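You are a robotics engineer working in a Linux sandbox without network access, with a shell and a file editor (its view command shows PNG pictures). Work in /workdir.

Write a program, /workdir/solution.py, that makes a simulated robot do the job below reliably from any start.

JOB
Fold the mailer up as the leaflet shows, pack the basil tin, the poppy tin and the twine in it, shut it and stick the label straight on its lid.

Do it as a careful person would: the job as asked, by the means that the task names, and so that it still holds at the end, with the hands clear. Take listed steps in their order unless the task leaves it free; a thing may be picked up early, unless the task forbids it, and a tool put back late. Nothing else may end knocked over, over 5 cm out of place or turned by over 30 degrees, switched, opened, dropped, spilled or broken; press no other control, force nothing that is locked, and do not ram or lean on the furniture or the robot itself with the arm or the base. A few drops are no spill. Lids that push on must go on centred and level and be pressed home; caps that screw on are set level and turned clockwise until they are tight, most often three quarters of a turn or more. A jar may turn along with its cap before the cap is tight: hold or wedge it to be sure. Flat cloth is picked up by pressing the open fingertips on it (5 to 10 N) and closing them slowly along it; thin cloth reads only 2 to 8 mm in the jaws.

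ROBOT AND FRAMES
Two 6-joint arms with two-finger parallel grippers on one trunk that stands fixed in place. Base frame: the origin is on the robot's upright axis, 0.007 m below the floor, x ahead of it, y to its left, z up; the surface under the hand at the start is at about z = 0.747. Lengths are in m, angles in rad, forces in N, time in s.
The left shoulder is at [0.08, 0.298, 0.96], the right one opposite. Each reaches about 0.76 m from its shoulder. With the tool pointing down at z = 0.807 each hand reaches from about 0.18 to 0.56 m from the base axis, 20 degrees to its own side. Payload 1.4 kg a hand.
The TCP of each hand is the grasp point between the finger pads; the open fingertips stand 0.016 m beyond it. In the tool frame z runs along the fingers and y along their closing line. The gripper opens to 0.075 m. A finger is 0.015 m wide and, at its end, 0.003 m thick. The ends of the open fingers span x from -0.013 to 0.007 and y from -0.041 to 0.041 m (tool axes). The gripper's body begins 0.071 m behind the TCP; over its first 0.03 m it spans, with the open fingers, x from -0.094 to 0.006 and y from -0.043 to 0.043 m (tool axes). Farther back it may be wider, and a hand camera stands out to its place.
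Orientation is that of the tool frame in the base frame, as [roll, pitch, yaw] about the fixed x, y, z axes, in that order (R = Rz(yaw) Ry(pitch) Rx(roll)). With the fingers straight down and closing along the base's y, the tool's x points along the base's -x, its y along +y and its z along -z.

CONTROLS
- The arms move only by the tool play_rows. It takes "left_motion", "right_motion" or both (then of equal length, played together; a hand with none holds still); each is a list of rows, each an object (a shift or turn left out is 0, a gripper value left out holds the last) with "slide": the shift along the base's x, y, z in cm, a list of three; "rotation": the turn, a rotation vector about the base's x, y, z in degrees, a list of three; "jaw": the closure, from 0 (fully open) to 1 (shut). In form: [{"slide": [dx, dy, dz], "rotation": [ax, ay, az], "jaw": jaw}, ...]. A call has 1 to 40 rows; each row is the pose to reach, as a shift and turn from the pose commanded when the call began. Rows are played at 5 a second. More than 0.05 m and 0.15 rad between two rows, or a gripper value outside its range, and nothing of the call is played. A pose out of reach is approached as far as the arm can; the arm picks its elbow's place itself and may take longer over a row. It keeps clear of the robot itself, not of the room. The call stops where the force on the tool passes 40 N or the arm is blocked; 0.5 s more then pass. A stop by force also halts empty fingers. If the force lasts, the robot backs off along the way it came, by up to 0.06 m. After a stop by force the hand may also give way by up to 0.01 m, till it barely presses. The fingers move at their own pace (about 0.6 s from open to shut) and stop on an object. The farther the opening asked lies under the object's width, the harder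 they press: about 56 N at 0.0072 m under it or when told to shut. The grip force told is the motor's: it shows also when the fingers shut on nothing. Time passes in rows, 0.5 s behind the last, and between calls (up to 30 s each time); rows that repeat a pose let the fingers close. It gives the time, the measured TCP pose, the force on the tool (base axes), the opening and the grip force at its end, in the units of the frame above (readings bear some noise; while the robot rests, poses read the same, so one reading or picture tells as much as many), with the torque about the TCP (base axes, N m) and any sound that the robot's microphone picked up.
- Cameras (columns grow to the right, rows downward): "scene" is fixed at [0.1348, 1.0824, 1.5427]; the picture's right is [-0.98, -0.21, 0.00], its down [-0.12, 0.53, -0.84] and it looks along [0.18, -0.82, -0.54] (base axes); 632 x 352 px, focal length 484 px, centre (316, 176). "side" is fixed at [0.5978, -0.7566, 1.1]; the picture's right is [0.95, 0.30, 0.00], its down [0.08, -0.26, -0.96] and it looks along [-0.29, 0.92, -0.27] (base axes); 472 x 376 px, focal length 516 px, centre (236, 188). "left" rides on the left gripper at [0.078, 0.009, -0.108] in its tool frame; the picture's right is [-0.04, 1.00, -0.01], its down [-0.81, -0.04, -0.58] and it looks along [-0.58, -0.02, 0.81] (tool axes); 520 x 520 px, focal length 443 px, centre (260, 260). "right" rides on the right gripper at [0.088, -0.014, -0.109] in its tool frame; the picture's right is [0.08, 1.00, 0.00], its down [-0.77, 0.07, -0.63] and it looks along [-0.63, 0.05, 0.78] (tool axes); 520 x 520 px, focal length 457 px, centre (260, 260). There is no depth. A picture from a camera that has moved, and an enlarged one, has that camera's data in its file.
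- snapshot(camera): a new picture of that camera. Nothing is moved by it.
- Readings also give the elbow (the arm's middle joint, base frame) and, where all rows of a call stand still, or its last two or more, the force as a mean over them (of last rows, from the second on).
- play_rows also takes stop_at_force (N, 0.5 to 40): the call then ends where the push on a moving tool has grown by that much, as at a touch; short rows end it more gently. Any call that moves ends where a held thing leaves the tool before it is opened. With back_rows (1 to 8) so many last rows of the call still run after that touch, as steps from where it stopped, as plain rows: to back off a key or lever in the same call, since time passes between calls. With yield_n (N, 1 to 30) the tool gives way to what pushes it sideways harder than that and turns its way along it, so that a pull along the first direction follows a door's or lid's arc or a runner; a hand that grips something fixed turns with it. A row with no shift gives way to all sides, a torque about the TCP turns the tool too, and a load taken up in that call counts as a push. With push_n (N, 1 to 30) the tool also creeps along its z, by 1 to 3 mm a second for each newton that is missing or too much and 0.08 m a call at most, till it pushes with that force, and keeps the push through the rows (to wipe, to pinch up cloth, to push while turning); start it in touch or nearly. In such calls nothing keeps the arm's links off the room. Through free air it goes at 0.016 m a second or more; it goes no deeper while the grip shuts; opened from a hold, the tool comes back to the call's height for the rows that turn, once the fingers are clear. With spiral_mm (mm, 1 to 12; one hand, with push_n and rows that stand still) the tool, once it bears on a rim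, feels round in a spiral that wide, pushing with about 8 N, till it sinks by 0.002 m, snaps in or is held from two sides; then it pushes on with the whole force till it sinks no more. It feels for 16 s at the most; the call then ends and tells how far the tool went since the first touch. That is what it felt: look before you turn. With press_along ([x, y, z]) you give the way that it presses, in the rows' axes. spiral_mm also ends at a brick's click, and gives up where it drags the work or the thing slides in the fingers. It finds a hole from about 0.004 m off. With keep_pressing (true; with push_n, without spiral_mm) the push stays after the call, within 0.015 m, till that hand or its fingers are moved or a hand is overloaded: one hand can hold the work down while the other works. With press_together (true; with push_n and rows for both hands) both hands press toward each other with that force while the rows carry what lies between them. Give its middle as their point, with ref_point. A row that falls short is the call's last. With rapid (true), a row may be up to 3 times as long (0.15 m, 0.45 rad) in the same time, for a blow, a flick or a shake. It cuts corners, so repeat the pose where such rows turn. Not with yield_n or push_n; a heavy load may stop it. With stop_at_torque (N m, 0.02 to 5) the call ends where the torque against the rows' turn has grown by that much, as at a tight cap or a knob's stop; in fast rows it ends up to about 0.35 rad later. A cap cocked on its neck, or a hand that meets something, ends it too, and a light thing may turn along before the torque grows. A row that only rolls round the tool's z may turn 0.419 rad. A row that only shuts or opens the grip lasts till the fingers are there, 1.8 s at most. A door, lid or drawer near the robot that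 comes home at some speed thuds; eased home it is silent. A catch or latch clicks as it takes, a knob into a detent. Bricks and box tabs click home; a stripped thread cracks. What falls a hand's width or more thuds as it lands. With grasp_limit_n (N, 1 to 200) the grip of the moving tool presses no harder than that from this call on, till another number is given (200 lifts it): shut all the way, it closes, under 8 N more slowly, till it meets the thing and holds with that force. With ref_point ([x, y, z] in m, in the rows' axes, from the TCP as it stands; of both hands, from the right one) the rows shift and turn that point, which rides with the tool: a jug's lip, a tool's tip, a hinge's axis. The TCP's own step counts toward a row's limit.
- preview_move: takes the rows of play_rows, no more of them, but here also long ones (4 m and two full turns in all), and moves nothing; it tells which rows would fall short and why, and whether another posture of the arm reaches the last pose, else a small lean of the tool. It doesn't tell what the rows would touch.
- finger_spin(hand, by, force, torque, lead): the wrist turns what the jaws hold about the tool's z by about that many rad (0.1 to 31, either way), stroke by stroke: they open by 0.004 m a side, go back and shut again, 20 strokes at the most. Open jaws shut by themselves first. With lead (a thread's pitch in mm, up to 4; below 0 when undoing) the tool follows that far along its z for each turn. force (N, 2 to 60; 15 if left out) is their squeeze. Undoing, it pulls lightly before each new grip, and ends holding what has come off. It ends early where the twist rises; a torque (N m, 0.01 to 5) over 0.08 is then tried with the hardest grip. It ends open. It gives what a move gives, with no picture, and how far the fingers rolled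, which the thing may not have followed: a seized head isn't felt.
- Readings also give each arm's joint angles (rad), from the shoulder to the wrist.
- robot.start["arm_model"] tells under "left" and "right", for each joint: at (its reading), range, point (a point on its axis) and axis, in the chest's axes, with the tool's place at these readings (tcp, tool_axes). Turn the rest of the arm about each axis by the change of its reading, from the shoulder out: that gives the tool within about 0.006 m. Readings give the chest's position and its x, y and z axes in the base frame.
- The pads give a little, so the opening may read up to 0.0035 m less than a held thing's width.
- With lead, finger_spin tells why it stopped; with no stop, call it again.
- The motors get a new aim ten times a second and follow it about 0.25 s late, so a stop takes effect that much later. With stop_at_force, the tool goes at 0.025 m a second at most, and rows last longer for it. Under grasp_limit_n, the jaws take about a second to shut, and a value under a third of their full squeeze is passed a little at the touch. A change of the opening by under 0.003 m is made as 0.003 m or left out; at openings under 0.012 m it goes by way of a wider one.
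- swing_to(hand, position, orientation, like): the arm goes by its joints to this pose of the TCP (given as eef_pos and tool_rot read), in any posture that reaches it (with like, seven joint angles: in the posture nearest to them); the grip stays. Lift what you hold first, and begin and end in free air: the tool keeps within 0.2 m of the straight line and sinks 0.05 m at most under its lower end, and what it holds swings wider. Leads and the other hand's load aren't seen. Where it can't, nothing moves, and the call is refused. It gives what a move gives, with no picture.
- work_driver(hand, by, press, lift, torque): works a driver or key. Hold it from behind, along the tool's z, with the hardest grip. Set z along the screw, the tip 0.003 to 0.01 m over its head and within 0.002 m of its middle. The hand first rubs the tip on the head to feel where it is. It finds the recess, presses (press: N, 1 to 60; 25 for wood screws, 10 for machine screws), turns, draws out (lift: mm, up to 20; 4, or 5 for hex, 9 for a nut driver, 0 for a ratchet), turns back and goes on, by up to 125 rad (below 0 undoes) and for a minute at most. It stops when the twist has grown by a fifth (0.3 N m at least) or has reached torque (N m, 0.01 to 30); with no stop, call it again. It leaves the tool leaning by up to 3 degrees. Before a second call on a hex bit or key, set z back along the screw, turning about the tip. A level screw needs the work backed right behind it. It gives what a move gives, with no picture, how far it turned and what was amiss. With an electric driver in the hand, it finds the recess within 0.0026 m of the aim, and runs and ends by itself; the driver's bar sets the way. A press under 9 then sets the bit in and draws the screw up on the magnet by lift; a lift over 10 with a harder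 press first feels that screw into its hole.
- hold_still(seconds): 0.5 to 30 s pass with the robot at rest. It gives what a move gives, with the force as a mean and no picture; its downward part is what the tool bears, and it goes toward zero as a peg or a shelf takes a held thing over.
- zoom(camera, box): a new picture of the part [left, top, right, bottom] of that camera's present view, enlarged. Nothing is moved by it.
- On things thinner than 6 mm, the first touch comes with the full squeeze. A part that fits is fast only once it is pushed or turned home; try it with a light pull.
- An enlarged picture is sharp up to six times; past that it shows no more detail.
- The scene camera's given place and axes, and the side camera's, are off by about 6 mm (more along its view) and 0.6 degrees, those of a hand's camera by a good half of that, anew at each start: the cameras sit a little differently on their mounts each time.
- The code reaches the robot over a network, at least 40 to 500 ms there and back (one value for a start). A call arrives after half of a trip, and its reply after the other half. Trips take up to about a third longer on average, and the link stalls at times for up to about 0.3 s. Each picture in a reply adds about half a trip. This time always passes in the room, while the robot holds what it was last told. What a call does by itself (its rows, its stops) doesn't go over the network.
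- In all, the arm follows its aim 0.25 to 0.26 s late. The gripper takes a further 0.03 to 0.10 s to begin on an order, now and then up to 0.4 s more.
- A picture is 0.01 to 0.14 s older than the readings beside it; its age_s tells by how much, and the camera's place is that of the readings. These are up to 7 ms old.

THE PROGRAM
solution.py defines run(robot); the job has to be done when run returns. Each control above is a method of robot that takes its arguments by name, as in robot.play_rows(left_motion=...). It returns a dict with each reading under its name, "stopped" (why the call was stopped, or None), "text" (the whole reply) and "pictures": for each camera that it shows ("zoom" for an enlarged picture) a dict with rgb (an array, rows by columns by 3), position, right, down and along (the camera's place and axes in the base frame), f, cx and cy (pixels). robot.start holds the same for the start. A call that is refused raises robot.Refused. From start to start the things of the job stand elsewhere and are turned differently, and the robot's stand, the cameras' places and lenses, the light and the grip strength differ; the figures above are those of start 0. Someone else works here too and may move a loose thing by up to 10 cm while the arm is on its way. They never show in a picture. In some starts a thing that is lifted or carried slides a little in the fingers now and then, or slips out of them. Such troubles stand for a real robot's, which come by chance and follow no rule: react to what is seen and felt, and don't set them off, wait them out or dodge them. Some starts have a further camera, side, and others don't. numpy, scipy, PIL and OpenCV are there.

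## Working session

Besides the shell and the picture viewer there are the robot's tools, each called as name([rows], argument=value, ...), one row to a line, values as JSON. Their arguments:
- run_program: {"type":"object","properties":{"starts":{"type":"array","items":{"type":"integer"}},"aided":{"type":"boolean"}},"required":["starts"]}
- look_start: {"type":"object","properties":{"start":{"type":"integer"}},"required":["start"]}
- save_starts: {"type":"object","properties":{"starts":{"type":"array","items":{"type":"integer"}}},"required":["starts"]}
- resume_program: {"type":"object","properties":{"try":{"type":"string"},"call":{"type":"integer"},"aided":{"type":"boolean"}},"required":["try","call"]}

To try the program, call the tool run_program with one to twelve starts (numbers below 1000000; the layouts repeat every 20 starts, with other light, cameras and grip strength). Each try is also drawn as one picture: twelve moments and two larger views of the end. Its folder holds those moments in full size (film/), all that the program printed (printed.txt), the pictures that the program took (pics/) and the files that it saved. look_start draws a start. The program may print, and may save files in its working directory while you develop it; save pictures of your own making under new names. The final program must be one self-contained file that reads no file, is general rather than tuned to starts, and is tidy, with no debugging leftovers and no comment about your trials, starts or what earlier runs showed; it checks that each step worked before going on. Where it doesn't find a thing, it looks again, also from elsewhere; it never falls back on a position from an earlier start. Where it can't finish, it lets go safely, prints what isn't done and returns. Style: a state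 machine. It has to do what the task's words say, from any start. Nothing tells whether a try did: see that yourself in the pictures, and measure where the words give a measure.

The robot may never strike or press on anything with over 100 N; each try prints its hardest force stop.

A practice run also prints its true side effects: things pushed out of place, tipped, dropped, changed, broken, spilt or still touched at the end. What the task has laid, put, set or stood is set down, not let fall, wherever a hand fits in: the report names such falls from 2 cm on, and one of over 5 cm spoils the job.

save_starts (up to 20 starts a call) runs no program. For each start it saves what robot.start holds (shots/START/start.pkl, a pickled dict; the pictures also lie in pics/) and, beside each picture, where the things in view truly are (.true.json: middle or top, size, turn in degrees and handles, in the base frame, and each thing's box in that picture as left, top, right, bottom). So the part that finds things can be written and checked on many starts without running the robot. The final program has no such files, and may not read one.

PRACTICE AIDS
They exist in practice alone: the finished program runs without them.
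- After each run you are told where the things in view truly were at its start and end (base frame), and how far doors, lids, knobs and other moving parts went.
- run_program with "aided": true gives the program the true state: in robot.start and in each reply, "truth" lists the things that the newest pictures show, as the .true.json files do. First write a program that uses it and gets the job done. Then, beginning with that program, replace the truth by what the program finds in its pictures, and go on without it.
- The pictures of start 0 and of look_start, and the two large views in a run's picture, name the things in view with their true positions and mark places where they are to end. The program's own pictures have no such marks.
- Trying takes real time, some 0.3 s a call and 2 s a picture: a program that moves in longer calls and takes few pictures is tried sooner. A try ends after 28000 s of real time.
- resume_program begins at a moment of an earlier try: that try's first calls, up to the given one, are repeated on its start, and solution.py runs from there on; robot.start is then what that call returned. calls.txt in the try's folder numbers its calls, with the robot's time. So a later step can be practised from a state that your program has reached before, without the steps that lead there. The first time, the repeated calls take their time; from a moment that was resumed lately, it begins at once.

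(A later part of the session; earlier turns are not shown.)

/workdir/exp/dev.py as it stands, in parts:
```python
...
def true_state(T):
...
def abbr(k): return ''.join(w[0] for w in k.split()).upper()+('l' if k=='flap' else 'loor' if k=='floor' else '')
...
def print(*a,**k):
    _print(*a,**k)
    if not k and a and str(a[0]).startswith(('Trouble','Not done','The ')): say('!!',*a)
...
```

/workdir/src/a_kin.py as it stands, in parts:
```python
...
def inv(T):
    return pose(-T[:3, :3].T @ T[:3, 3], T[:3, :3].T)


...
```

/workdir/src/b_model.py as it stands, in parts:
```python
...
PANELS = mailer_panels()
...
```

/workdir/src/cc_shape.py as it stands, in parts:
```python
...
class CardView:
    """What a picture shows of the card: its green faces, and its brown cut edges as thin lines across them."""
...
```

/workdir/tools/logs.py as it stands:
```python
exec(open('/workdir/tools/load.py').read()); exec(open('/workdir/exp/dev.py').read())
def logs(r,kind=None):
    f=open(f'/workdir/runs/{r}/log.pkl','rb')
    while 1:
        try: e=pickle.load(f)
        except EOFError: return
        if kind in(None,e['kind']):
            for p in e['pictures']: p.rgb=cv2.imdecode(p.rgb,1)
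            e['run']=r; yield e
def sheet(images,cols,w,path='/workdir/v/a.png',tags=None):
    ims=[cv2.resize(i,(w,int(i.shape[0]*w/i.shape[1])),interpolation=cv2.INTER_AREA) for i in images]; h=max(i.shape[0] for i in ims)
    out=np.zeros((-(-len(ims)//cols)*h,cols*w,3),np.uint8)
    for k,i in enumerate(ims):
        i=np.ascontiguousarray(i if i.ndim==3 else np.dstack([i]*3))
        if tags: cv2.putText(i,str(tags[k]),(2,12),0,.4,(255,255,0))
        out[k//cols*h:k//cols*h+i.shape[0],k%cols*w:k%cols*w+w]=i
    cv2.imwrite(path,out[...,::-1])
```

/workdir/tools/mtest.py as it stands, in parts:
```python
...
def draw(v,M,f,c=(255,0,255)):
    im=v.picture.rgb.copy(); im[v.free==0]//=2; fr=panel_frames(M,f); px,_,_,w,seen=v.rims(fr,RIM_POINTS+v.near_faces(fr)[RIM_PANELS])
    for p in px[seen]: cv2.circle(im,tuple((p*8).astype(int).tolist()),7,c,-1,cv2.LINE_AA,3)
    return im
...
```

run_program(starts=[2,19], aided=true)

```text
start 2: the program ran to its end; ended at 722 s after 323 calls; force stops 0; side effects: none; picture: runs/073_start2/film.png
truly, at the start (base frame, m): mailer middle [0.374, -0.075, 0.751], turned -109.0 degrees; basil tin middle [0.609, 0.255, 0.758], turned -157.0 degrees; mailer inside top [0.378, -0.076, 0.752], turned -109.0 degrees; poppy tin middle [0.466, 0.165, 0.758], turned -39.0 degrees; twine middle [0.56, 0.115, 0.759], turned -62.0 degrees; label middle [0.435, -0.329, 0.824], turned -97.0 degrees; mailer right front ear middle [0.257, -0.165, 0.751], turned to -0.0 degrees (shut 90.0, open 0.0); mailer right outer wall middle [0.33, -0.199, 0.751], turned to -0.0 degrees (shut 90.0, open 0.0); mailer right wall top middle [0.32, -0.228, 0.751], turned to 0.0 degrees (shut 90.0, open 0.0); mailer right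 inner wall middle [0.31, -0.256, 0.751], turned to 0.0 degrees (shut 90.0, open 0.0); mailer front wall middle [0.297, -0.048, 0.751], turned to -0.0 degrees (shut 90.0, open 0.0); mailer right back ear middle [0.408, -0.218, 0.751], turned to 0.0 degrees (shut 90.0, open 0.0); mailer back wall middle [0.451, -0.102, 0.751], turned to -0.0 degrees (shut 90.0, open 0.0); mailer right lid wing middle [0.489, -0.235, 0.751], turned to 0.0 degrees (shut 90.0, open 0.0); label feeder middle [0.475, -0.334, 0.787], turned -97.0 degrees; mailer left front ear middle [0.339, 0.068, 0.751], turned to -0.0 degrees (shut 90.0, open 0.0)
truly, at the end (base frame, m): mailer middle [0.307, -0.08, 0.751], turned -47.0 degrees; basil tin middle [0.559, 0.435, 0.758], turned -156.0 degrees; mailer inside top [0.309, -0.077, 0.752], turned -47.0 degrees; poppy tin middle [0.455, 0.434, 0.758], turned -84.0 degrees; twine middle [0.346, 0.431, 0.759], turned -66.0 degrees; label middle [0.435, -0.329, 0.824], turned -97.0 degrees; mailer left front ear middle [0.179, -0.03, 0.777], turned to 0.6 degrees (shut 90.0, open 0.0); mailer right front ear middle [0.345, -0.212, 0.776], turned to -9.9 degrees (shut 90.0, open 0.0); mailer left wall top middle [0.196, 0.038, 0.751], turned to -0.4 degrees (shut 90.0, open 0.0); mailer right wall top middle [0.417, -0.197, 0.751], turned to 1.2 degrees (shut 90.0, open 0.0); mailer left outer wall middle [0.217, 0.016, 0.751], turned to 0.2 degrees (shut 90.0, open 0.0); mailer right outer wall middle [0.396, -0.175, 0.751], turned to 0.3 degrees (shut 90.0, open 0.0); mailer right inner wall middle [0.438, -0.219, 0.753], turned to 1.0 degrees (shut 90.0, open 0.0); mailer left inner wall middle [0.175, 0.06, 0.751], turned to -0.0 degrees (shut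 90.0, open 0.0); mailer right back ear middle [0.446, -0.118, 0.766], turned to 0.3 degrees (shut 90.0, open 0.0); label feeder middle [0.475, -0.334, 0.787], turned -97.0 degrees
truly, parts that move: mailer right front ear turns from 90 (shut) to 0 (open) degrees: -0 at the start, -24.5 to -0 on the way, -9.9 at the end; mailer right outer wall turns from 90 (shut) to 0 (open) degrees: -0 at the start, -0 to 5 on the way, 0.3 at the end; mailer right wall top turns from 90 (shut) to 0 (open) degrees: 0 at the start, -0.5 to 3.2 on the way, 1.2 at the end; mailer right inner wall turns from 90 (shut) to 0 (open) degrees: 0 at the start, 0 to 3.4 on the way, 1 at the end; mailer front wall turns from 90 (shut) to 0 (open) degrees: -0 at the start, -0 to 145.6 on the way, 79.7 at the end; mailer right back ear turns from 90 (shut) to 0 (open) degrees: 0 at the start, -2.9 to 1 on the way, 0.3 at the end; mailer back wall turns from 90 (shut) to 0 (open) degrees: -0 at the start, -0 to 77.4 on the way, 34.6 at the end; mailer right lid wing turns from 90 (shut) to 0 (open) degrees: 0 at the start, -0.7 to 0.1 on the way, -0.7 at the end
Trouble in raising the back wall: a move ended early: out of reach
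FIND CLEAR3 SQUARE LIFT2 FRONT BACK3

start 19: the program ran to its end; ended at 1541 s after 679 calls; force stops 0; side effects: none; picture: runs/073_start19/film.png
truly, at the start (base frame, m): mailer middle [0.303, -0.035, 0.744], turned -81.0 degrees; basil tin middle [0.541, 0.153, 0.751], turned -123.0 degrees; mailer inside top [0.307, -0.035, 0.746], turned -81.0 degrees; poppy tin middle [0.426, 0.274, 0.751], turned -94.0 degrees; twine middle [0.466, 0.162, 0.753], turned 57.0 degrees; label middle [0.311, -0.448, 0.818], turned -65.0 degrees; mailer right outer wall middle [0.323, -0.165, 0.744], turned to -0.0 degrees (shut 90.0, open 0.0); mailer right back ear middle [0.401, -0.146, 0.744], turned to 0.0 degrees (shut 90.0, open 0.0); mailer back wall middle [0.384, -0.023, 0.744], turned to -0.0 degrees (shut 90.0, open 0.0); mailer right wall top middle [0.327, -0.196, 0.744], turned to 0.0 degrees (shut 90.0, open 0.0); mailer right front ear middle [0.242, -0.17, 0.744], turned to -0.0 degrees (shut 90.0, open 0.0); mailer front wall middle [0.223, -0.048, 0.744], turned to -0.0 degrees (shut 90.0, open 0.0); mailer right inner wall middle [0.332, -0.225, 0.744], turned to 0.0 degrees (shut 90.0, open 0.0); mailer right lid wing middle [0.48, -0.122, 0.744], turned to 0.0 degrees (shut 90.0, open 0.0); mailer lid middle [0.463, -0.011, 0.744], turned to -0.0 degrees (shut 90.0, open 0.0); mailer left outer wall middle [0.284, 0.094, 0.744], turned to -0.0 degrees (shut 90.0, open 0.0)
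truly, at the end (base frame, m): mailer middle [0.395, -0.017, 0.744], turned -91.0 degrees; basil tin middle [0.412, -0.047, 0.754], turned -120.0 degrees; mailer inside top [0.399, -0.017, 0.746], turned -91.0 degrees; poppy tin middle [0.407, 0.035, 0.754], turned -109.0 degrees; twine middle [0.376, -0.016, 0.756], turned 52.0 degrees; label middle [0.311, -0.448, 0.818], turned -65.0 degrees; label feeder middle [0.348, -0.432, 0.78], turned -65.0 degrees; mailer right wall top middle [0.393, -0.158, 0.787], turned to 53.3 degrees (shut 90.0, open 0.0); mailer right inner wall middle [0.394, -0.131, 0.796], turned to 68.4 degrees (shut 90.0, open 0.0); mailer right lid wing middle [0.42, -0.109, 0.849], turned to 89.6 degrees (shut 90.0, open 0.0); mailer right outer wall middle [0.394, -0.139, 0.764], turned to 45.6 degrees (shut 90.0, open 0.0); mailer right front ear middle [0.363, -0.118, 0.771], turned to 84.4 degrees (shut 90.0, open 0.0); mailer left wall top middle [0.396, 0.084, 0.8], turned to 81.5 degrees (shut 90.0, open 0.0); mailer right back ear middle [0.424, -0.118, 0.77], turned to 86.5 degrees (shut 90.0, open 0.0); mailer left lid wing middle [0.423, 0.071, 0.849], turned to 103.3 degrees (shut 90.0, open 0.0); mailer left front ear middle [0.365, 0.084, 0.771], turned to 89.5 degrees (shut 90.0, open 0.0)
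truly, parts that move: mailer right outer wall turns from 90 (shut) to 0 (open) degrees: -0 at the start, -0 to 90.5 on the way, 45.6 at the end; mailer right back ear turns from 90 (shut) to 0 (open) degrees: 0 at the start, -3.2 to 153.5 on the way, 86.5 at the end; mailer back wall turns from 90 (shut) to 0 (open) degrees: -0 at the start, -0 to 114.2 on the way, 90.5 at the end; mailer right wall top turns from 90 (shut) to 0 (open) degrees: 0 at the start, -0.3 to 99.3 on the way, 53.3 at the end; mailer right front ear turns from 90 (shut) to 0 (open) degrees: -0 at the start, -72.2 to 143.5 on the way, 84.4 at the end; mailer front wall turns from 90 (shut) to 0 (open) degrees: -0 at the start, -0 to 159.6 on the way, 88.4 at the end; mailer right inner wall turns from 90 (shut) to 0 (open) degrees: 0 at the start, 0 to 109.2 on the way, 68.4 at the end; mailer right lid wing turns from 90 (shut) to 0 (open) degrees: 0 at the start, -1.8 to 166.8 on the way, 89.6 at the end
Trouble in making room beside the blank: the twine has moved
The right tabs are pressed down, but were not heard to click.
Not done: shutting the lid; sticking the label on
label at [ -79.1 -432.4   73.9] 25.7
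FIND CLEAR4 SQUARE LIFT2 FRONT2 BACK RIGHT_EARS LEFT_EARS LEFT_SIDE RIGHT_SIDE BASIL POPPY TWINE WING SHUT
```

```bash
cd /workdir; cut -c1-230 runs/073_start2/trace.txt
```

```text
FIND #0 call 1 t 0
    scene 0.49 0.85 323
    r cal 3.0 1.7
  label [14] [ 432. -340.  827.] -7.1 err [ 1.2 -1.7  7.5] -0.1 1.00
    r cal 0.5 - 2.7 1.2 1.2 1.7
    l cal - -
  goods [33] p[452 179]err[-9 23] b[598 264]err[-6 18]
  goods [36] p[444 181]err[-17  25]
  goods [39] b[611 265]err[ 7 19] t[557 124]err[ 2 18]
    l cal x 0.6 1.9 0.6 0.4 x
CLEAR #0 call 58 t 120
  goods [61] p[460 158]err[-1  2] t[554 108]err[-1  2]
  goods [64] p[461 156]err[0 0] b[600 245]err[-4 -1] t[556 109]err[1 3]
    poppy tin tilt 20 heading 45 gap 43.0 of 42.2 short [-4.  0.  1.]
    poppy tin down, short [2. 0. 1.]
CLEAR #1 call 79 t 160
  goods [82] b[605 249]err[1 3] t[556 109]err[1 3]
  goods [85] b[604 248]err[0 2]
    basil tin tilt 35 heading 0 gap 43.0 of 43.6 short [-3.  0. -0.]
    basil tin down, short [ 2. -1.  0.]
CLEAR #2 call 103 t 206
  goods [106] t[556 108]err[1 2]
  goods [109] t[558 107]err[3 1]
    twine tilt 35 heading 0 gap 37.9 of 40.0 short [-1.  1. -0.]
    twine down, short [6. 2. 2.]
SQUARE #0 call 124 t 253
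    dragged [array([-1., -3., -3.]), array([-5., -7., -6.])]
  fit [134] 1.00 moved 16 -4 -3.5  | err 0.1 -0.4 -0.1 
    dragged [array([ 2., -2., -4.]), array([ 3., -0., -4.])]
  fit [144] 1.00 moved 6 -1 -1.1  | err 0.4 0.3 -0.1 
    l cal 0.8 0.5 0.9 1.9 0.8 0.7 2.3 2.0 x
    r cal 2.1 2.4 - 1.2 0.9 0.8 0.9 1.3 1.9
  fit [202] 1.00 moved 1 -1 -0.0  | err 1.0 -0.8 -0.1 
LIFT #0 call 202 t 425
    pry z 1.6 edge 0.5
    left wing 15:2.0/2 28:2.6/2 42:3.0/-3
  fit [217] 1.00 moved 0 1 0.0 LW=21 | err 0.8 -0.2 -0.1 
LIFT #1 call 217 t 461
    under [ -4. -10.  -0.]
    back 25:2.1/8 50:3.7/2 78:4.1/-10 35:0.0/1
  fit [233] 1.00 moved 1 -0 -0.1 B=33 | err 1.1 -0.3 -0.0 
FRONT #0 call 233 t 507
    dragged [array([-6., -0., -6.]), array([-11.,  -2.,  -3.])]
  fit [243] 1.00 moved -5 -2 -1.8  | err 0.9 0.1 -0.1 
    front 50:5.2/-0 75:5.0/0 100:5.0/8 125:7.2/2 140:11.0/-1 151:10.0/2 158:11.7/4 159:14.1/3 70:0.0/0
  fit [271] 0.91 moved 1 -1 3.6 F=84 LFE=-10 RFE=-8 | err -1.8 1.0 -0.4 
BACK #0 call 271 t 591
    back 60:2.2/-2 90:1.9/3 115:2.4/-1 132:2.3/-4 142:2.7/-10 143:2.5/-8 75:0.0/0
  fit [287] 0.99 moved -62 -26 22.3  | err -0.2 -1.0 -0.2 
  fit [292] 0.88 moved 1 -0 0.1  | err 0.7 -1.0 -0.1 
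BACK #1 call 292 t 644
  [301] ["left hand out of reach, approached as far as the arm can: row 1 (row 1: the arm would meet the robot's body; short by 0.005 m and 0.0 rad)"]
  [304] ["left hand out of reach, approached as far as the arm can: row 1 (row 1: the arm would meet the robot's body; short by 0.011 m and 0.017 rad)"]
  [307] ["left hand out of reach, approached as far as the arm can: row 2 (row 2: the arm would meet the robot's body; short by 0.008 m and 0.035 rad)"]
!! Trouble in raising the back wall: a move ended early: out of reach
  fit [318] 0.96 moved -54 -27 18.9 LFE=-2 | err -0.3 -0.9 -0.1 
  fit [323] 0.90 moved 0 0 0.0  | err -0.1 -0.5 -0.1 
BACK #2 call 323 t 721
```

```bash
cd /workdir && cut -c1-200 runs/073_start19/trace.txt
```

```text
FIND #0 call 1 t 0
    scene 0.48 0.96 379
    r cal 0.7 0.5
  label [13] None 0.70
  label [16] [ 322. -451.  821.] 24.8 err [ 0.7 -4.5  2. ] -0.3 0.98
    r cal 0.2 2.1 2.2 0.3 0.5 2.1
    l cal 0.8 1.0
  goods [44] p[435 286]err[-1 10] b[547 168]err[-4 13] t[476 175]err[ 0 11]
    l cal 1.2 2.3 2.3 3.4 - x
CLEAR #0 call 60 t 118
  goods [63] p[435 281]err[-1  5] b[547 163]err[-4  8] t[474 170]err[-2  6]
  goods [66] p[432 280]err[-4  4] t[475 171]err[-1  7]
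    poppy tin tilt 20 heading 0 gap 45.6 of 45.0 short [-1. -1. -0.]
    poppy tin down, short [5. 0. 1.]
CLEAR #1 call 79 t 154
  goods [82] b[545 159]err[-6  4] t[473 168]err[-3  4]
  goods [85] b[546 156]err[-5  1] t[518 234]err[0 4]
  goods [88] b[545 160]err[-6  5] t[515 234]err[-3  4]
!! Trouble in making room beside the blank: the twine has moved
  fit [96] 1.00 moved 0 -1 0.0  | err 0.3 -0.9 0.0 
CLEAR #2 call 96 t 194
  goods [99] p[517 337]err[-5  2] t[514 235]err[-4  5]
  goods [102] b[544 164]err[-7  9] t[517 234]err[-1  4]
    twine tilt 35 heading 0 gap 39.2 of 40.0 short [-0.  2. -0.]
    twine down, short [3. 0. 0.]
CLEAR #3 call 117 t 236
  goods [120] b[550 158]err[-1  3]
  goods [123] b[545 158]err[-6  3]
    basil tin tilt 35 heading 0 gap 45.6 of 45.0 short [ 0. -1.  1.]
    basil tin down, short [ 6. -1.  3.]
SQUARE #0 call 137 t 279
    dragged [array([-11.,   3.,  -5.]), array([ 2.,  1., -2.])]
  fit [147] 1.00 moved 2 -10 1.8  | err 0.8 -0.4 0.1 
    l cal 1.6 1.0 1.2 2.1 0.7 1.6 x 2.1 3.2
    r cal 1.4 1.4 0.5 1.6 1.2 0.8 x 1.6 0.7
  fit [208] 1.00 moved 0 -0 0.0  | err 0.9 -0.6 0.1 
LIFT #0 call 208 t 427
    pry z 0.6 edge 1.2
    left wing 15:2.0/4 28:2.8/2 42:3.0/-0
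  fit [223] 1.00 moved 1 0 0.0 LW=17 | err 1.3 -0.5 -0.0 
LIFT #1 call 223 t 463
    under [-2. -7. -0.]
    back 25:2.1/7 50:3.5/3 78:4.1/-9 35:0.0/1
  fit [239] 1.00 moved 0 -0 -0.1 B=33 | err 1.1 -0.9 0.0 
FRONT #0 call 239 t 509
    dragged [array([-11.,   4.,  -3.]), array([-12.,  -3.,  -4.])]
  fit [249] 0.99 moved -13 -2 1.3  | err 1.0 -0.4 0.0 
    dragged [array([-6.,  1., -2.]), array([-6., -2., -2.])]
  fit [259] 0.99 moved 0 0 0.5  | err 1.2 -0.5 0.0 
    left travel spare -0 ends -1 37
    front 50:5.2/-1 75:4.8/1 100:5.0/7 125:6.9/6 140:12.9/-2 151:10.6/-5 158:6.5/-4 159:6.5/-4 70:0.0/6
  fit [286] 0.84 moved 14 6 0.5 F=43 | err 0.2 -1.6 -0.1 B=29/32
FRONT #1 call 286 t 608
    front 50:0.8/-0 75:3.6/4 100:5.7/5 125:6.8/1 140:9.8/1 151:11.2/5 158:15.2/4 159:16.5/-1 70:0.0/0
  fit [311] 0.84 moved 1 -0 0.1 F=88 LFE=-36 RFE=-34 | err 1.2 -1.9 -0.0 B=28/32
BACK #0 call 311 t 665
    back 60:2.3/-3 90:1.7/6 115:2.8/-2 132:2.6/-5 142:2.8/-3 143:2.5/-1 75:0.0/-2
  fit [327] 0.88 moved -9 2 2.9 B=72 | err 1.9 -1.2 0.0 
RIGHT_EARS #0 call 327 t 711
    dragged [array([ 1., -4., -1.]), array([ 3.,  0., -4.])]
  fit [337] 0.89 moved 8 -4 0.6  | err 2.9 -0.0 0.1 
    right back ear 60:0.6/-0 110:0.6/1 150:0.7/-1 151:0.4/-1 70:0.0/1
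    right front ear 60:0.6/4 110:1.2/-4 150:0.5/-2 151:0.2/1 70:0.0/1
  fit [361] 0.96 moved -1 -1 0.0 B=64 RFE=73 RBE=81 | err 1.2 -0.5 0.1 
LEFT_EARS #0 call 361 t 793
    dragged [array([ 1.,  4., -1.]), array([ 1.,  4., -1.])]
  fit [371] 0.97 moved 3 5 0.1  | err 0.6 -0.8 0.2 
    left back ear 60:0.6/1 110:0.7/-2 150:0.4/-1 151:0.1/-1 70:0.0/1
    left front ear 60:0.6/4 110:1.2/-3 150:0.6/-3 151:0.2/-1 70:0.0/1
  fit [395] 0.98 moved 1 0 0.0 LFE=78 LBE=81 | err 0.9 -0.4 0.0 
LEFT_SIDE #0 call 395 t 876
    back 90:0.5/-4
    lid gap 2.4
  fit [407] 0.96 moved -0 1 0.1 B=88 | err 0.7 0.1 0.2 
    left outer 40:1.2/-3 65:0.7/0 92:0.7/-2
    left top 60:2.6/-1
    left top 90:2.5/0
    left inner 35:2.9/-1 70:2.6/3
  [420] ['heard: click, click', 'stopped in row 4 (left hand): the held thing left the tool; the commanded pose is now the measured one']
    drawn 9.5 [ 3. -0.  2.]
  fit [429] 0.89 moved -6 -4 -0.4 F=88 LO=90 LT=89 LI=99 | err 0.9 0.1 0.2 LT=89/81 LFE=80/90
  fit [440] 0.80 moved 8 -3 -0.8  | err 4.0 -0.4 -0.4 LT=89/82 LFE=82/90 LBE=82/90
RIGHT_SIDE #0 call 440 t 977
    right travel spare 1 ends 79 -1
    lid gap 2.4
  fit [453] 0.95 moved -3 7 -0.2  | err 1.9 0.1 -0.4 LT=89/82 LBE=82/90 LFE=82/90
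    right outer 40:1.2/-2 65:0.8/-1 92:0.7/-1
    right top 60:2.6/-1
    right top 90:2.5/-4
    right inner 35:2.9/3 70:3.2/7
  [467] ['stopped in row 8 (right hand): the held thing left the tool; the commanded pose is now the measured one']
    drawn 10.0 [3. 3. 0.]
  fit [475] 0.90 moved -11 7 -0.8 RO=90 RT=73 RI=99 | err 0.2 -0.2 -0.4 LT=89/82 LBE=82/90
!! The right tabs are pressed down, but were not heard to click.
  fit [500] 0.83 moved 13 4 0.0  | err 2.7 -0.1 -1.0 LT=89/82 LBE=82/90
  fit [506] 0.80 moved 6 6 0.2  | err 4.9 -0.3 0.1 LT=89/82 RFE=73/90 LFE=82/90 RI=99/105
BASIL #0 call 506 t 1130
  goods [510] b[484 428]err[-2  4] p[518 341]err[-4  6]
  goods [513] p[512 345]err[-10  10] b[478 429]err[-8  5]
    basil tin tilt 43 heading 0 gap 45.6 of 45.0 short [1. 0. 1.]
    basil tin down, short [ 1. -0. -3.]
  goods [532] b[433 -53]err[1 0]
  fit [537] 0.80 moved -4 -3 1.0  | err 3.0 0.6 -0.1 LT=89/82 RFE=74/90 RI=99/105 F=94/88
POPPY #0 call 537 t 1210
  goods [541] p[519 339]err[-3  4]
  goods [544] p[513 337]err[-9  2]
    poppy tin tilt 43 heading 15 gap 45.9 of 45.0 short [-0.  1. -0.]
    poppy tin down, short [ 1. -2. -2.]
  goods [562] p[426  41]err[0 0]
  fit [567] 0.78 moved -0 1 -0.5  | err 3.9 -0.5 0.0 LT=89/82 RFE=75/89 F=96/88
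TWINE #0 call 567 t 1284
  goods [571] t[421 369]err[0 4]
  goods [574] t[421 368]err[0 3]
    twine tilt 27 heading 0 gap 39.4 of 40.0 short [ 1. -1.  1.]
    twine down, short [ 2. -2. -2.]
  goods [593] b[431 -36]err[1 0] t[396  -8]err[0 0]
  fit [598] 0.67 moved -0 1 0.0  | err 3.7 0.4 -0.0 RI=99/64 RT=73/54 LT=89/82 RFE=75/85 RO=93/51 F=100/88
WING #0 call 598 t 1356
    lid gap 2.2
  fit [608] 0.63 moved -4 -2 -0.3  | err 2.7 -2.3 -0.8 LT=89/82 LBE=82/90 RI=99/64
    right travel spare -1 ends 61 29
    right wing 45:2.8/-1 90:2.6/-3 135:1.8/3
    pinched 10.8
  fit [622] 0.66 moved 5 -3 0.6 RW=89 | err 4.4 0.1 0.1 RI=99/64 RT=73/54 LT=89/82 RFE=72/85 RO=89/50 F=100/88
SHUT #0 call 622 t 1416
    lid gap 2.4
  fit [630] 0.75 moved -2 -0 0.8  | err 2.1 -0.3 1.1 RI=99/64 RT=73/54 LT=89/82 RO=89/50
    left wing 45:2.8/-4 90:1.9/-1 135:1.8/-0
    pinched 10.8
  fit [641] 0.79 moved -2 -1 0.8 LW=169 | err 1.4 -1.7 1.3 LT=89/82 LBE=83/90 F=102/88
    flap 18:4.9/5 32:5.4/9 48:6.6/2 65:6.9/-10 85:4.9/-3 105:3.9/-1
  fit [666] 0.53 moved 16 4 -2.2 L=7 Fl=67 LW=100 | err 7.9 -2.7 0.0 RI=99/68 LT=89/82 RT=73/53 RFE=70/84 F=102/88
  fit [672] 0.85 moved -6 3 -0.3 F=94 RFE=54 RO=41 RT=50 RI=74 | err 2.3 0.5 -0.3 LT=88/82 RFE=54/84 F=94/88
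!! Not done: shutting the lid; sticking the label on
  end [679] d [-2 -1  0] 0.1  RT=53 RI=68 RW=90 RO=46 RFE=84 LT=82 RBE=86 LW=103 LFE=90 F=88 B=91
```

```bash
cd /workdir && ls -l --time-style=full-iso runs/073_start2 runs/073_start19 | awk '{print $7,$9}' | cut -c1-8,19- | sort | head -60 | column -c 200; ls runs/073_start19/pics | wc -l; ls runs/073_start19/pics | tail -22 | tr '\n' ' '; ls runs/073_start19/film
```

```text
246
683_right.json 683_right.png 690_left.json 690_left.png 691_right.json 691_right.png 702_right.json 702_right.png 727_left.json 727_left.png 728_right.json 728_right.png 732_left.json 732_left.png 733_right.json 733_right.png 734_zoom.json 734_zoom.png 740_scene.json 740_scene.png 741_zoom.json 741_zoom.png 00_0s.png
01_43s.png
02_94s.png
03_141s.png
04_226s.png
05_365s.png
06_565s.png
07_738s.png
08_911s.png
09_1067s.png
10_1324s.png
11_1541s.pngbash: column: command not found
```

View /workdir/runs/073_start19/film.png

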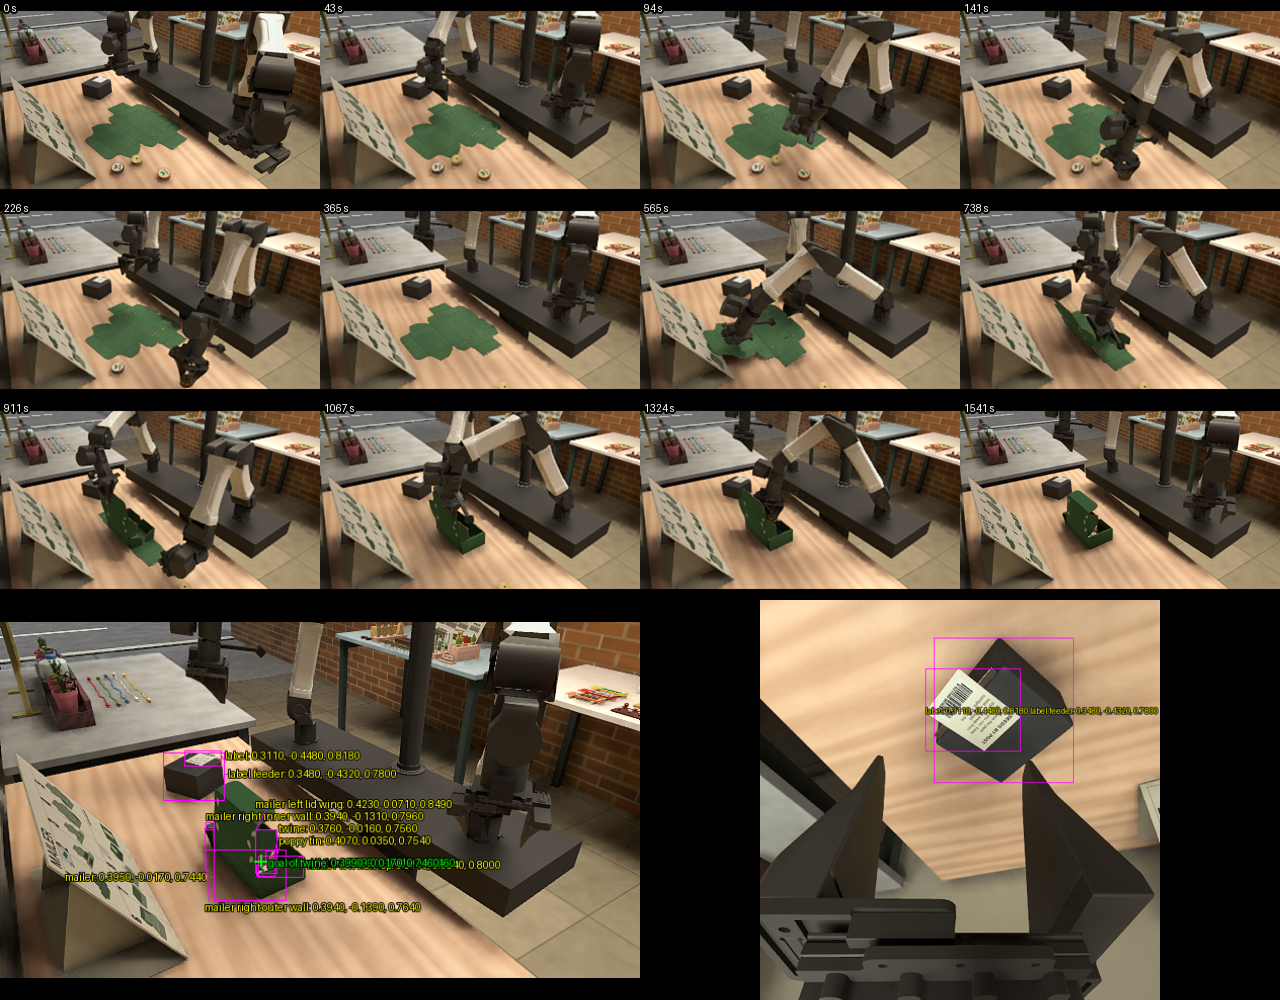

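```bash
cd /workdir && for r in 073_start2 073_start19 072_start4 072_start11 072_start2 072_start19; do echo $r; ls -l --time-style=full-iso runs/$r | grep -E "state_|trace" | awk '{print substr($7,1,8),$9}' | sort | sed 's/state_//;s/.pkl//' | tr '\n' ' ' | cut -c1-600; echo;  ls -l --time-style=full-iso runs/$r/pics | grep png | awk '{print substr($7,1,8),$9}' | sort | awk 'NR%15==1' | tr '\n' ' '; echo; done
```

```text
073_start2
09:21:26 1_FIND 09:23:10 58_CLEAR 09:23:53 79_CLEAR 09:24:41 103_CLEAR 09:25:28 124_SQUARE 09:28:11 202_LIFT 09:28:59 217_LIFT 09:30:11 233_FRONT 09:32:13 271_BACK 09:33:35 292_BACK 09:35:22 323_BACK 09:35:22 trace.txt 

00:00:00 000_left.png 00:00:00 041_left.png 00:00:00 164_left.png 00:00:00 219_right.png 00:00:00 315_right.png 
073_start19
09:21:27 1_FIND 09:23:12 60_CLEAR 09:23:51 79_CLEAR 09:24:26 96_CLEAR 09:25:10 117_CLEAR 09:25:55 137_SQUARE 09:28:14 208_LIFT 09:29:03 223_LIFT 09:30:18 239_FRONT 09:32:57 286_FRONT 09:34:44 311_BACK 09:36:01 327_RIGHT_EARS 09:38:07 361_LEFT_EARS 09:40:16 395_LEFT_SIDE 09:44:27 440_RIGHT_SIDE 09:51:18 506_BASIL 09:52:50 537_POPPY 09:54:12 567_TWINE 09:55:37 598_WING 09:57:54 622_SHUT 10:01:54 trace.txt 

00:00:00 000_left.png 00:00:00 039_right.png 00:00:00 120_left.png 00:00:00 207_left.png 00:00:00 280_left.png 00:00:00 411_right.png 00:00:00 555_left.png 00:00:00 633_left.png 00:00:00 734_zoom.png 
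072_start4
08:27:40 1_FIND 08:29:25 39_CLEAR 08:30:07 58_SQUARE 08:32:50 117_LIFT 08:33:43 132_LIFT 08:35:00 148_FRONT 08:37:17 183_FRONT 08:39:09 206_BACK 08:40:24 222_RIGHT_EARS 08:42:41 256_LEFT_EARS 08:44:38 280_LEFT_SIDE 08:49:19 329_RIGHT_SIDE 08:54:52 382_BASIL 08:56:38 410_POPPY 08:58:03 437_TWINE 08:59:19 463_WING 09:01:46 487_SHUT 09:06:02 549_LABEL 09:09:21 trace.txt 

00:00:00 000_left.png 00:00:00 032_left.png 00:00:00 105_left.png 00:00:00 141_right.png 00:00:00 221_zoom.png 00:00:00 326_zoom.png 00:00:00 406_zoom.png 00:00:00 463_zoom.png 00:00:00 529_zoom.png 00:00:00 595_zoom.png 
072_start11
08:27:43 1_FIND 08:29:29 43_CLEAR 08:30:16 59_SQUARE 08:33:07 122_LIFT 08:34:01 137_LIFT 08:35:18 153_FRONT 08:37:30 188_BACK 08:38:49 204_RIGHT_EARS 08:40:52 228_LEFT_EARS 08:42:47 252_LEFT_SIDE 08:46:50 294_RIGHT_SIDE 08:51:27 343_BASIL 08:53:17 374_POPPY 08:54:39 401_TWINE 08:55:42 425_TWINE 08:57:04 451_WING 08:59:39 475_SHUT 09:03:58 534_LABEL 09:07:36 trace.txt 

00:00:00 000_left.png 00:00:00 028_right.png 00:00:00 100_right.png 00:00:00 136_right.png 00:00:00 196_right.png 00:00:00 307_right.png 00:00:00 384_right.png 00:00:00 451_right.png 00:00:00 514_right.png 00:00:00 573_zoom.png 
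072_start2
08:27:35 1_FIND 08:29:03 37_CLEAR 08:29:49 56_CLEAR 08:30:44 75_CLEAR 08:31:33 93_SQUARE 08:34:14 154_LIFT 08:35:03 169_LIFT 08:36:19 185_FRONT 08:36:59 trace.txt 

00:00:00 000_left.png 00:00:00 031_left.png 00:00:00 142_zoom.png 00:00:00 178_right.png 
072_start19
08:27:43 1_FIND 08:29:17 40_CLEAR 08:29:58 58_CLEAR 08:30:38 76_CLEAR 08:31:23 95_SQUARE 08:33:38 148_LIFT 08:34:29 163_LIFT 08:35:47 179_FRONT 08:36:48 trace.txt 

00:00:00 000_left.png 00:00:00 028_right.png 00:00:00 136_left.png 00:00:00 172_right.png 00:00:00 236_left.png 
```

```bash
cd /workdir && cat > /tmp/t5.py <<'E'
exec(open('/workdir/tools/logs.py').read())
ims=[];tags=[]
for e in logs('073_start19','measure'):
    if e['n']>=429:
        M,f=true_state(e['truth']); print(e['n'],' '.join(abbr(k)+'=%.1f'%f[k] for k in PANELS if k in f))
        if e['n'] in(429,475,500,641): ims+=[p.rgb for p in e['pictures']]; tags+=[e['n']]*len(e['pictures'])
sheet(ims,4,400,tags=tags)
E
python3 /tmp/t5.py; grep -hE "pinched|drawn|click|left inner|right inner|SIDE" runs/072_start4/trace.txt runs/072_start11/trace.txt | cut -c1-150;  grep -hE "flap|SHUT" -A1 runs/072_start4/trace.txt runs/072_start11/trace.txt | cut -c1-200
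```

```text
429 F=87.8 B=87.9 L=2.3 Fl=0.1 LFE=89.5 LT=80.8 LW=18.8 RFE=76.4 RBE=83.0 RW=0.1
440 F=87.7 B=88.3 Fl=0.3 LFE=89.5 LBE=89.5 LO=89.5 LT=81.5 LI=97.7 LW=18.8 RFE=76.4 RBE=83.0 RW=0.1
453 F=88.3 B=88.7 L=0.5 Fl=0.7 LFE=89.5 LBE=89.5 LO=89.5 LT=81.5 LI=97.7 LW=18.7 RW=-1.4
475 B=88.2 L=-1.4 Fl=0.3 LBE=89.5 LO=89.5 LT=81.5 LI=97.7 LW=18.7 RT=69.6 RW=-1.4
500 B=88.2 L=-0.3 Fl=0.2 LBE=89.5 LO=89.5 LT=81.5 LI=97.7 LW=18.7 RT=70.0 RW=-1.4
506 F=88.3 Fl=0.3 LFE=89.5 LO=89.5 LT=81.5 LW=18.7 RFE=89.5 RO=89.5 RT=70.0 RI=105.4 RW=-1.4
537 F=88.3 Fl=0.3 LFE=89.5 LO=89.5 LT=81.5 LW=18.7 RFE=89.5 RO=89.5 RT=70.1 RI=105.1 RW=-1.4
567 F=88.3 Fl=0.3 LFE=89.5 LO=89.5 LT=81.5 LW=18.7 RFE=89.4 RO=89.5 RT=70.3 RI=104.7 RW=-1.4
598 F=88.3 Fl=0.3 LFE=89.5 LO=89.5 LT=81.5 LW=18.7 RFE=84.9 RO=51.3 RT=54.3 RI=63.6 RW=-1.4
608 B=88.6 L=0.6 Fl=0.2 LBE=89.5 LO=89.5 LT=81.5 LI=97.7 LW=18.7 RI=63.6 RW=-1.4
622 F=88.3 Fl=-0.1 LFE=89.5 LO=89.5 LT=81.5 LW=18.7 RFE=84.8 RO=50.3 RT=54.3 RI=63.5 RW=89.6
630 B=89.3 L=-0.5 Fl=-0.0 LT=81.5 LW=18.7 RBE=85.8 RO=50.3 RT=54.3 RI=63.5 RW=89.6
641 F=88.3 B=89.9 L=-1.0 Fl=-0.3 LFE=89.5 LBE=89.5 LO=89.5 LT=81.5 LI=97.6 LW=172.0 RW=89.5
666 F=88.3 Fl=66.9 LFE=89.5 LO=89.5 LT=81.5 LI=97.6 LW=103.3 RFE=84.4 RT=53.3 RI=68.4 RW=89.6
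672 F=88.3 Fl=66.9 LFE=89.5 LO=89.5 LT=81.5 LI=97.6 LW=103.3 RFE=84.4 RT=53.3 RI=68.4 RW=89.6
LEFT_SIDE #0 call 280 t 676
    left inner 35:2.9/-4 70:2.2/3
  pinched 10.4 [5. 4. 3.] [310] d [-4 -4  0] -1.3  LO=90 LI=110 LFE=90 LT=70 LBE=90 L=4 F=85 B=87
    drawn 8.4 [10. -0. 10.]
  [323] ['heard: click, click']
RIGHT_SIDE #0 call 329 t 778
    right inner 35:2.9/1 70:2.9/3
  pinched 17.8 [ 3. -6. -6.] [356] d [-11   3   0] 0.6  RI=88 RO=90 RT=79 RFE=90 RBE=90 L=-2
    drawn 9.7 [19.  5. 17.]
  [370] ['heard: click, click']
    pinched 11.0
    pinched 10.2
LEFT_SIDE #0 call 252 t 629
    left inner 35:2.9/-2 70:2.4/2
  [277] ['heard: click, click', 'stopped in row 4 (left hand): the held thing left the tool; the commanded pose is now the measured one']
  pinched 9.3 [ 1.  2. -3.] [282] d [-2 -4  0] -1.1  LI=100 LO=90 LFE=90 LT=80 LBE=90 L=3 F=88
RIGHT_SIDE #0 call 294 t 732
    right inner 35:2.9/-2 70:2.5/-0
  pinched 8.4 [-0.  1. -8.] [322] d [-7  2  0] 0.6  RI=106 RO=90 RT=75 RFE=90 RBE=90 L=-1
    drawn 8.4 [3. 4. 2.]
  [333] ['heard: click, click']
    pinched 11.5
    pinched 9.3
SHUT #0 call 487 t 1164
    lid gap 2.3
--
  flap 105 [514] d [-1  0  0] -0.8  Fl=117 L=3
    flap 18:4.9/3 32:5.3/8 48:6.3/14 65:8.3/-6 85:7.1/-6 105:5.7/-8
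  [517] ['stopped in row 4 (right hand): the held thing left the tool; the commanded pose is now the measured one']
--
SHUT #0 call 475 t 1165
    lid gap 2.5
--
  flap 105 [502] d [-1  0  0] -0.6  Fl=121 L=3
    flap 18:4.9/4 32:5.3/9 48:6.5/15 65:8.9/-7 85:7.3/-6 105:5.8/-9
  [505] ['stopped in row 4 (right hand): the held thing left the tool; the commanded pose is now the measured one']
```

View /workdir/v/a.png

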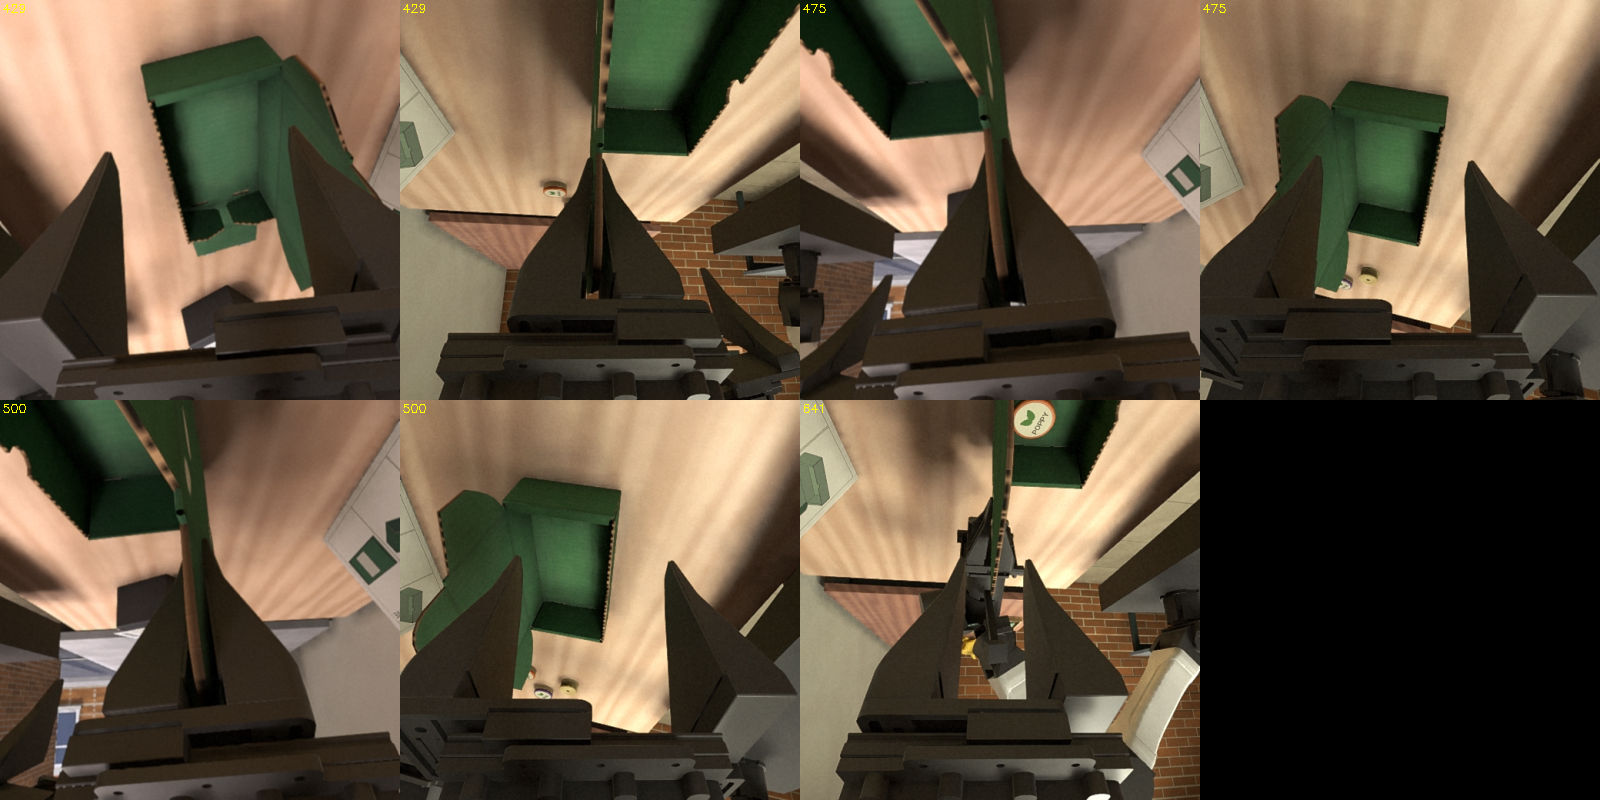

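```bash
cd /workdir && cat > /tmp/t6.py <<'E'
__name__='x'; exec(open('/workdir/tools/mtest.py').read())
ims=[]
for e in logs('073_start19','measure'):
    if e['n']==506:
        M,f=true_state(e['truth']); f={**e['folds'],'back':88.2,'lid':0,'left inner':97.7,'left back ear':89.5,'right back ear':89.5,**f}
        print(e['fit'][1],(inv(e['tie']@M)@e['fit'][0])[:3,3],[t['name'] for t in e['truth']])
        for p in e['pictures']:
            v=CardView(p,e['arms']); im=draw(v,e['tie']@M,f); ims.append(im[:420,60:480])
sheet(ims,2,700)
E
python3 /tmp/t6.py | sed 's/np.float64//g' | cut -c1-1500
```

```text
{'floor': (-0.14493973461466958), 'front': (89.9017038465294), 'back': (88.281312727305), 'lid': (1.5174360172131551), 'flap': (0.0045539336168821665), 'left front ear': (82.19402876520883), 'left back ear': (81.64104957255952), 'left outer': (91.62437332630425), 'left top': (89.10436646499615), 'left inner': (98.95538224509116), 'left wing': (19.535493998411884), 'right front ear': (73.49957056762327), 'right back ear': (80.80752250810791), 'right outer': (91.5035035203197), 'right top': (72.60141315749242), 'right inner': (99.03345167643548), 'right wing': (0.898761837199143)} [ 4.9 -0.3 -0.2] ['mailer', 'basil tin', 'mailer inside', 'poppy tin', 'twine', 'label', 'mailer left lid wing', 'mailer right lid wing', 'mailer right wall top', 'mailer left wall top', 'mailer right front ear', 'mailer tuck flap', 'mailer left front ear', 'mailer right outer wall', 'mailer right inner wall', 'mailer left outer wall']
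```

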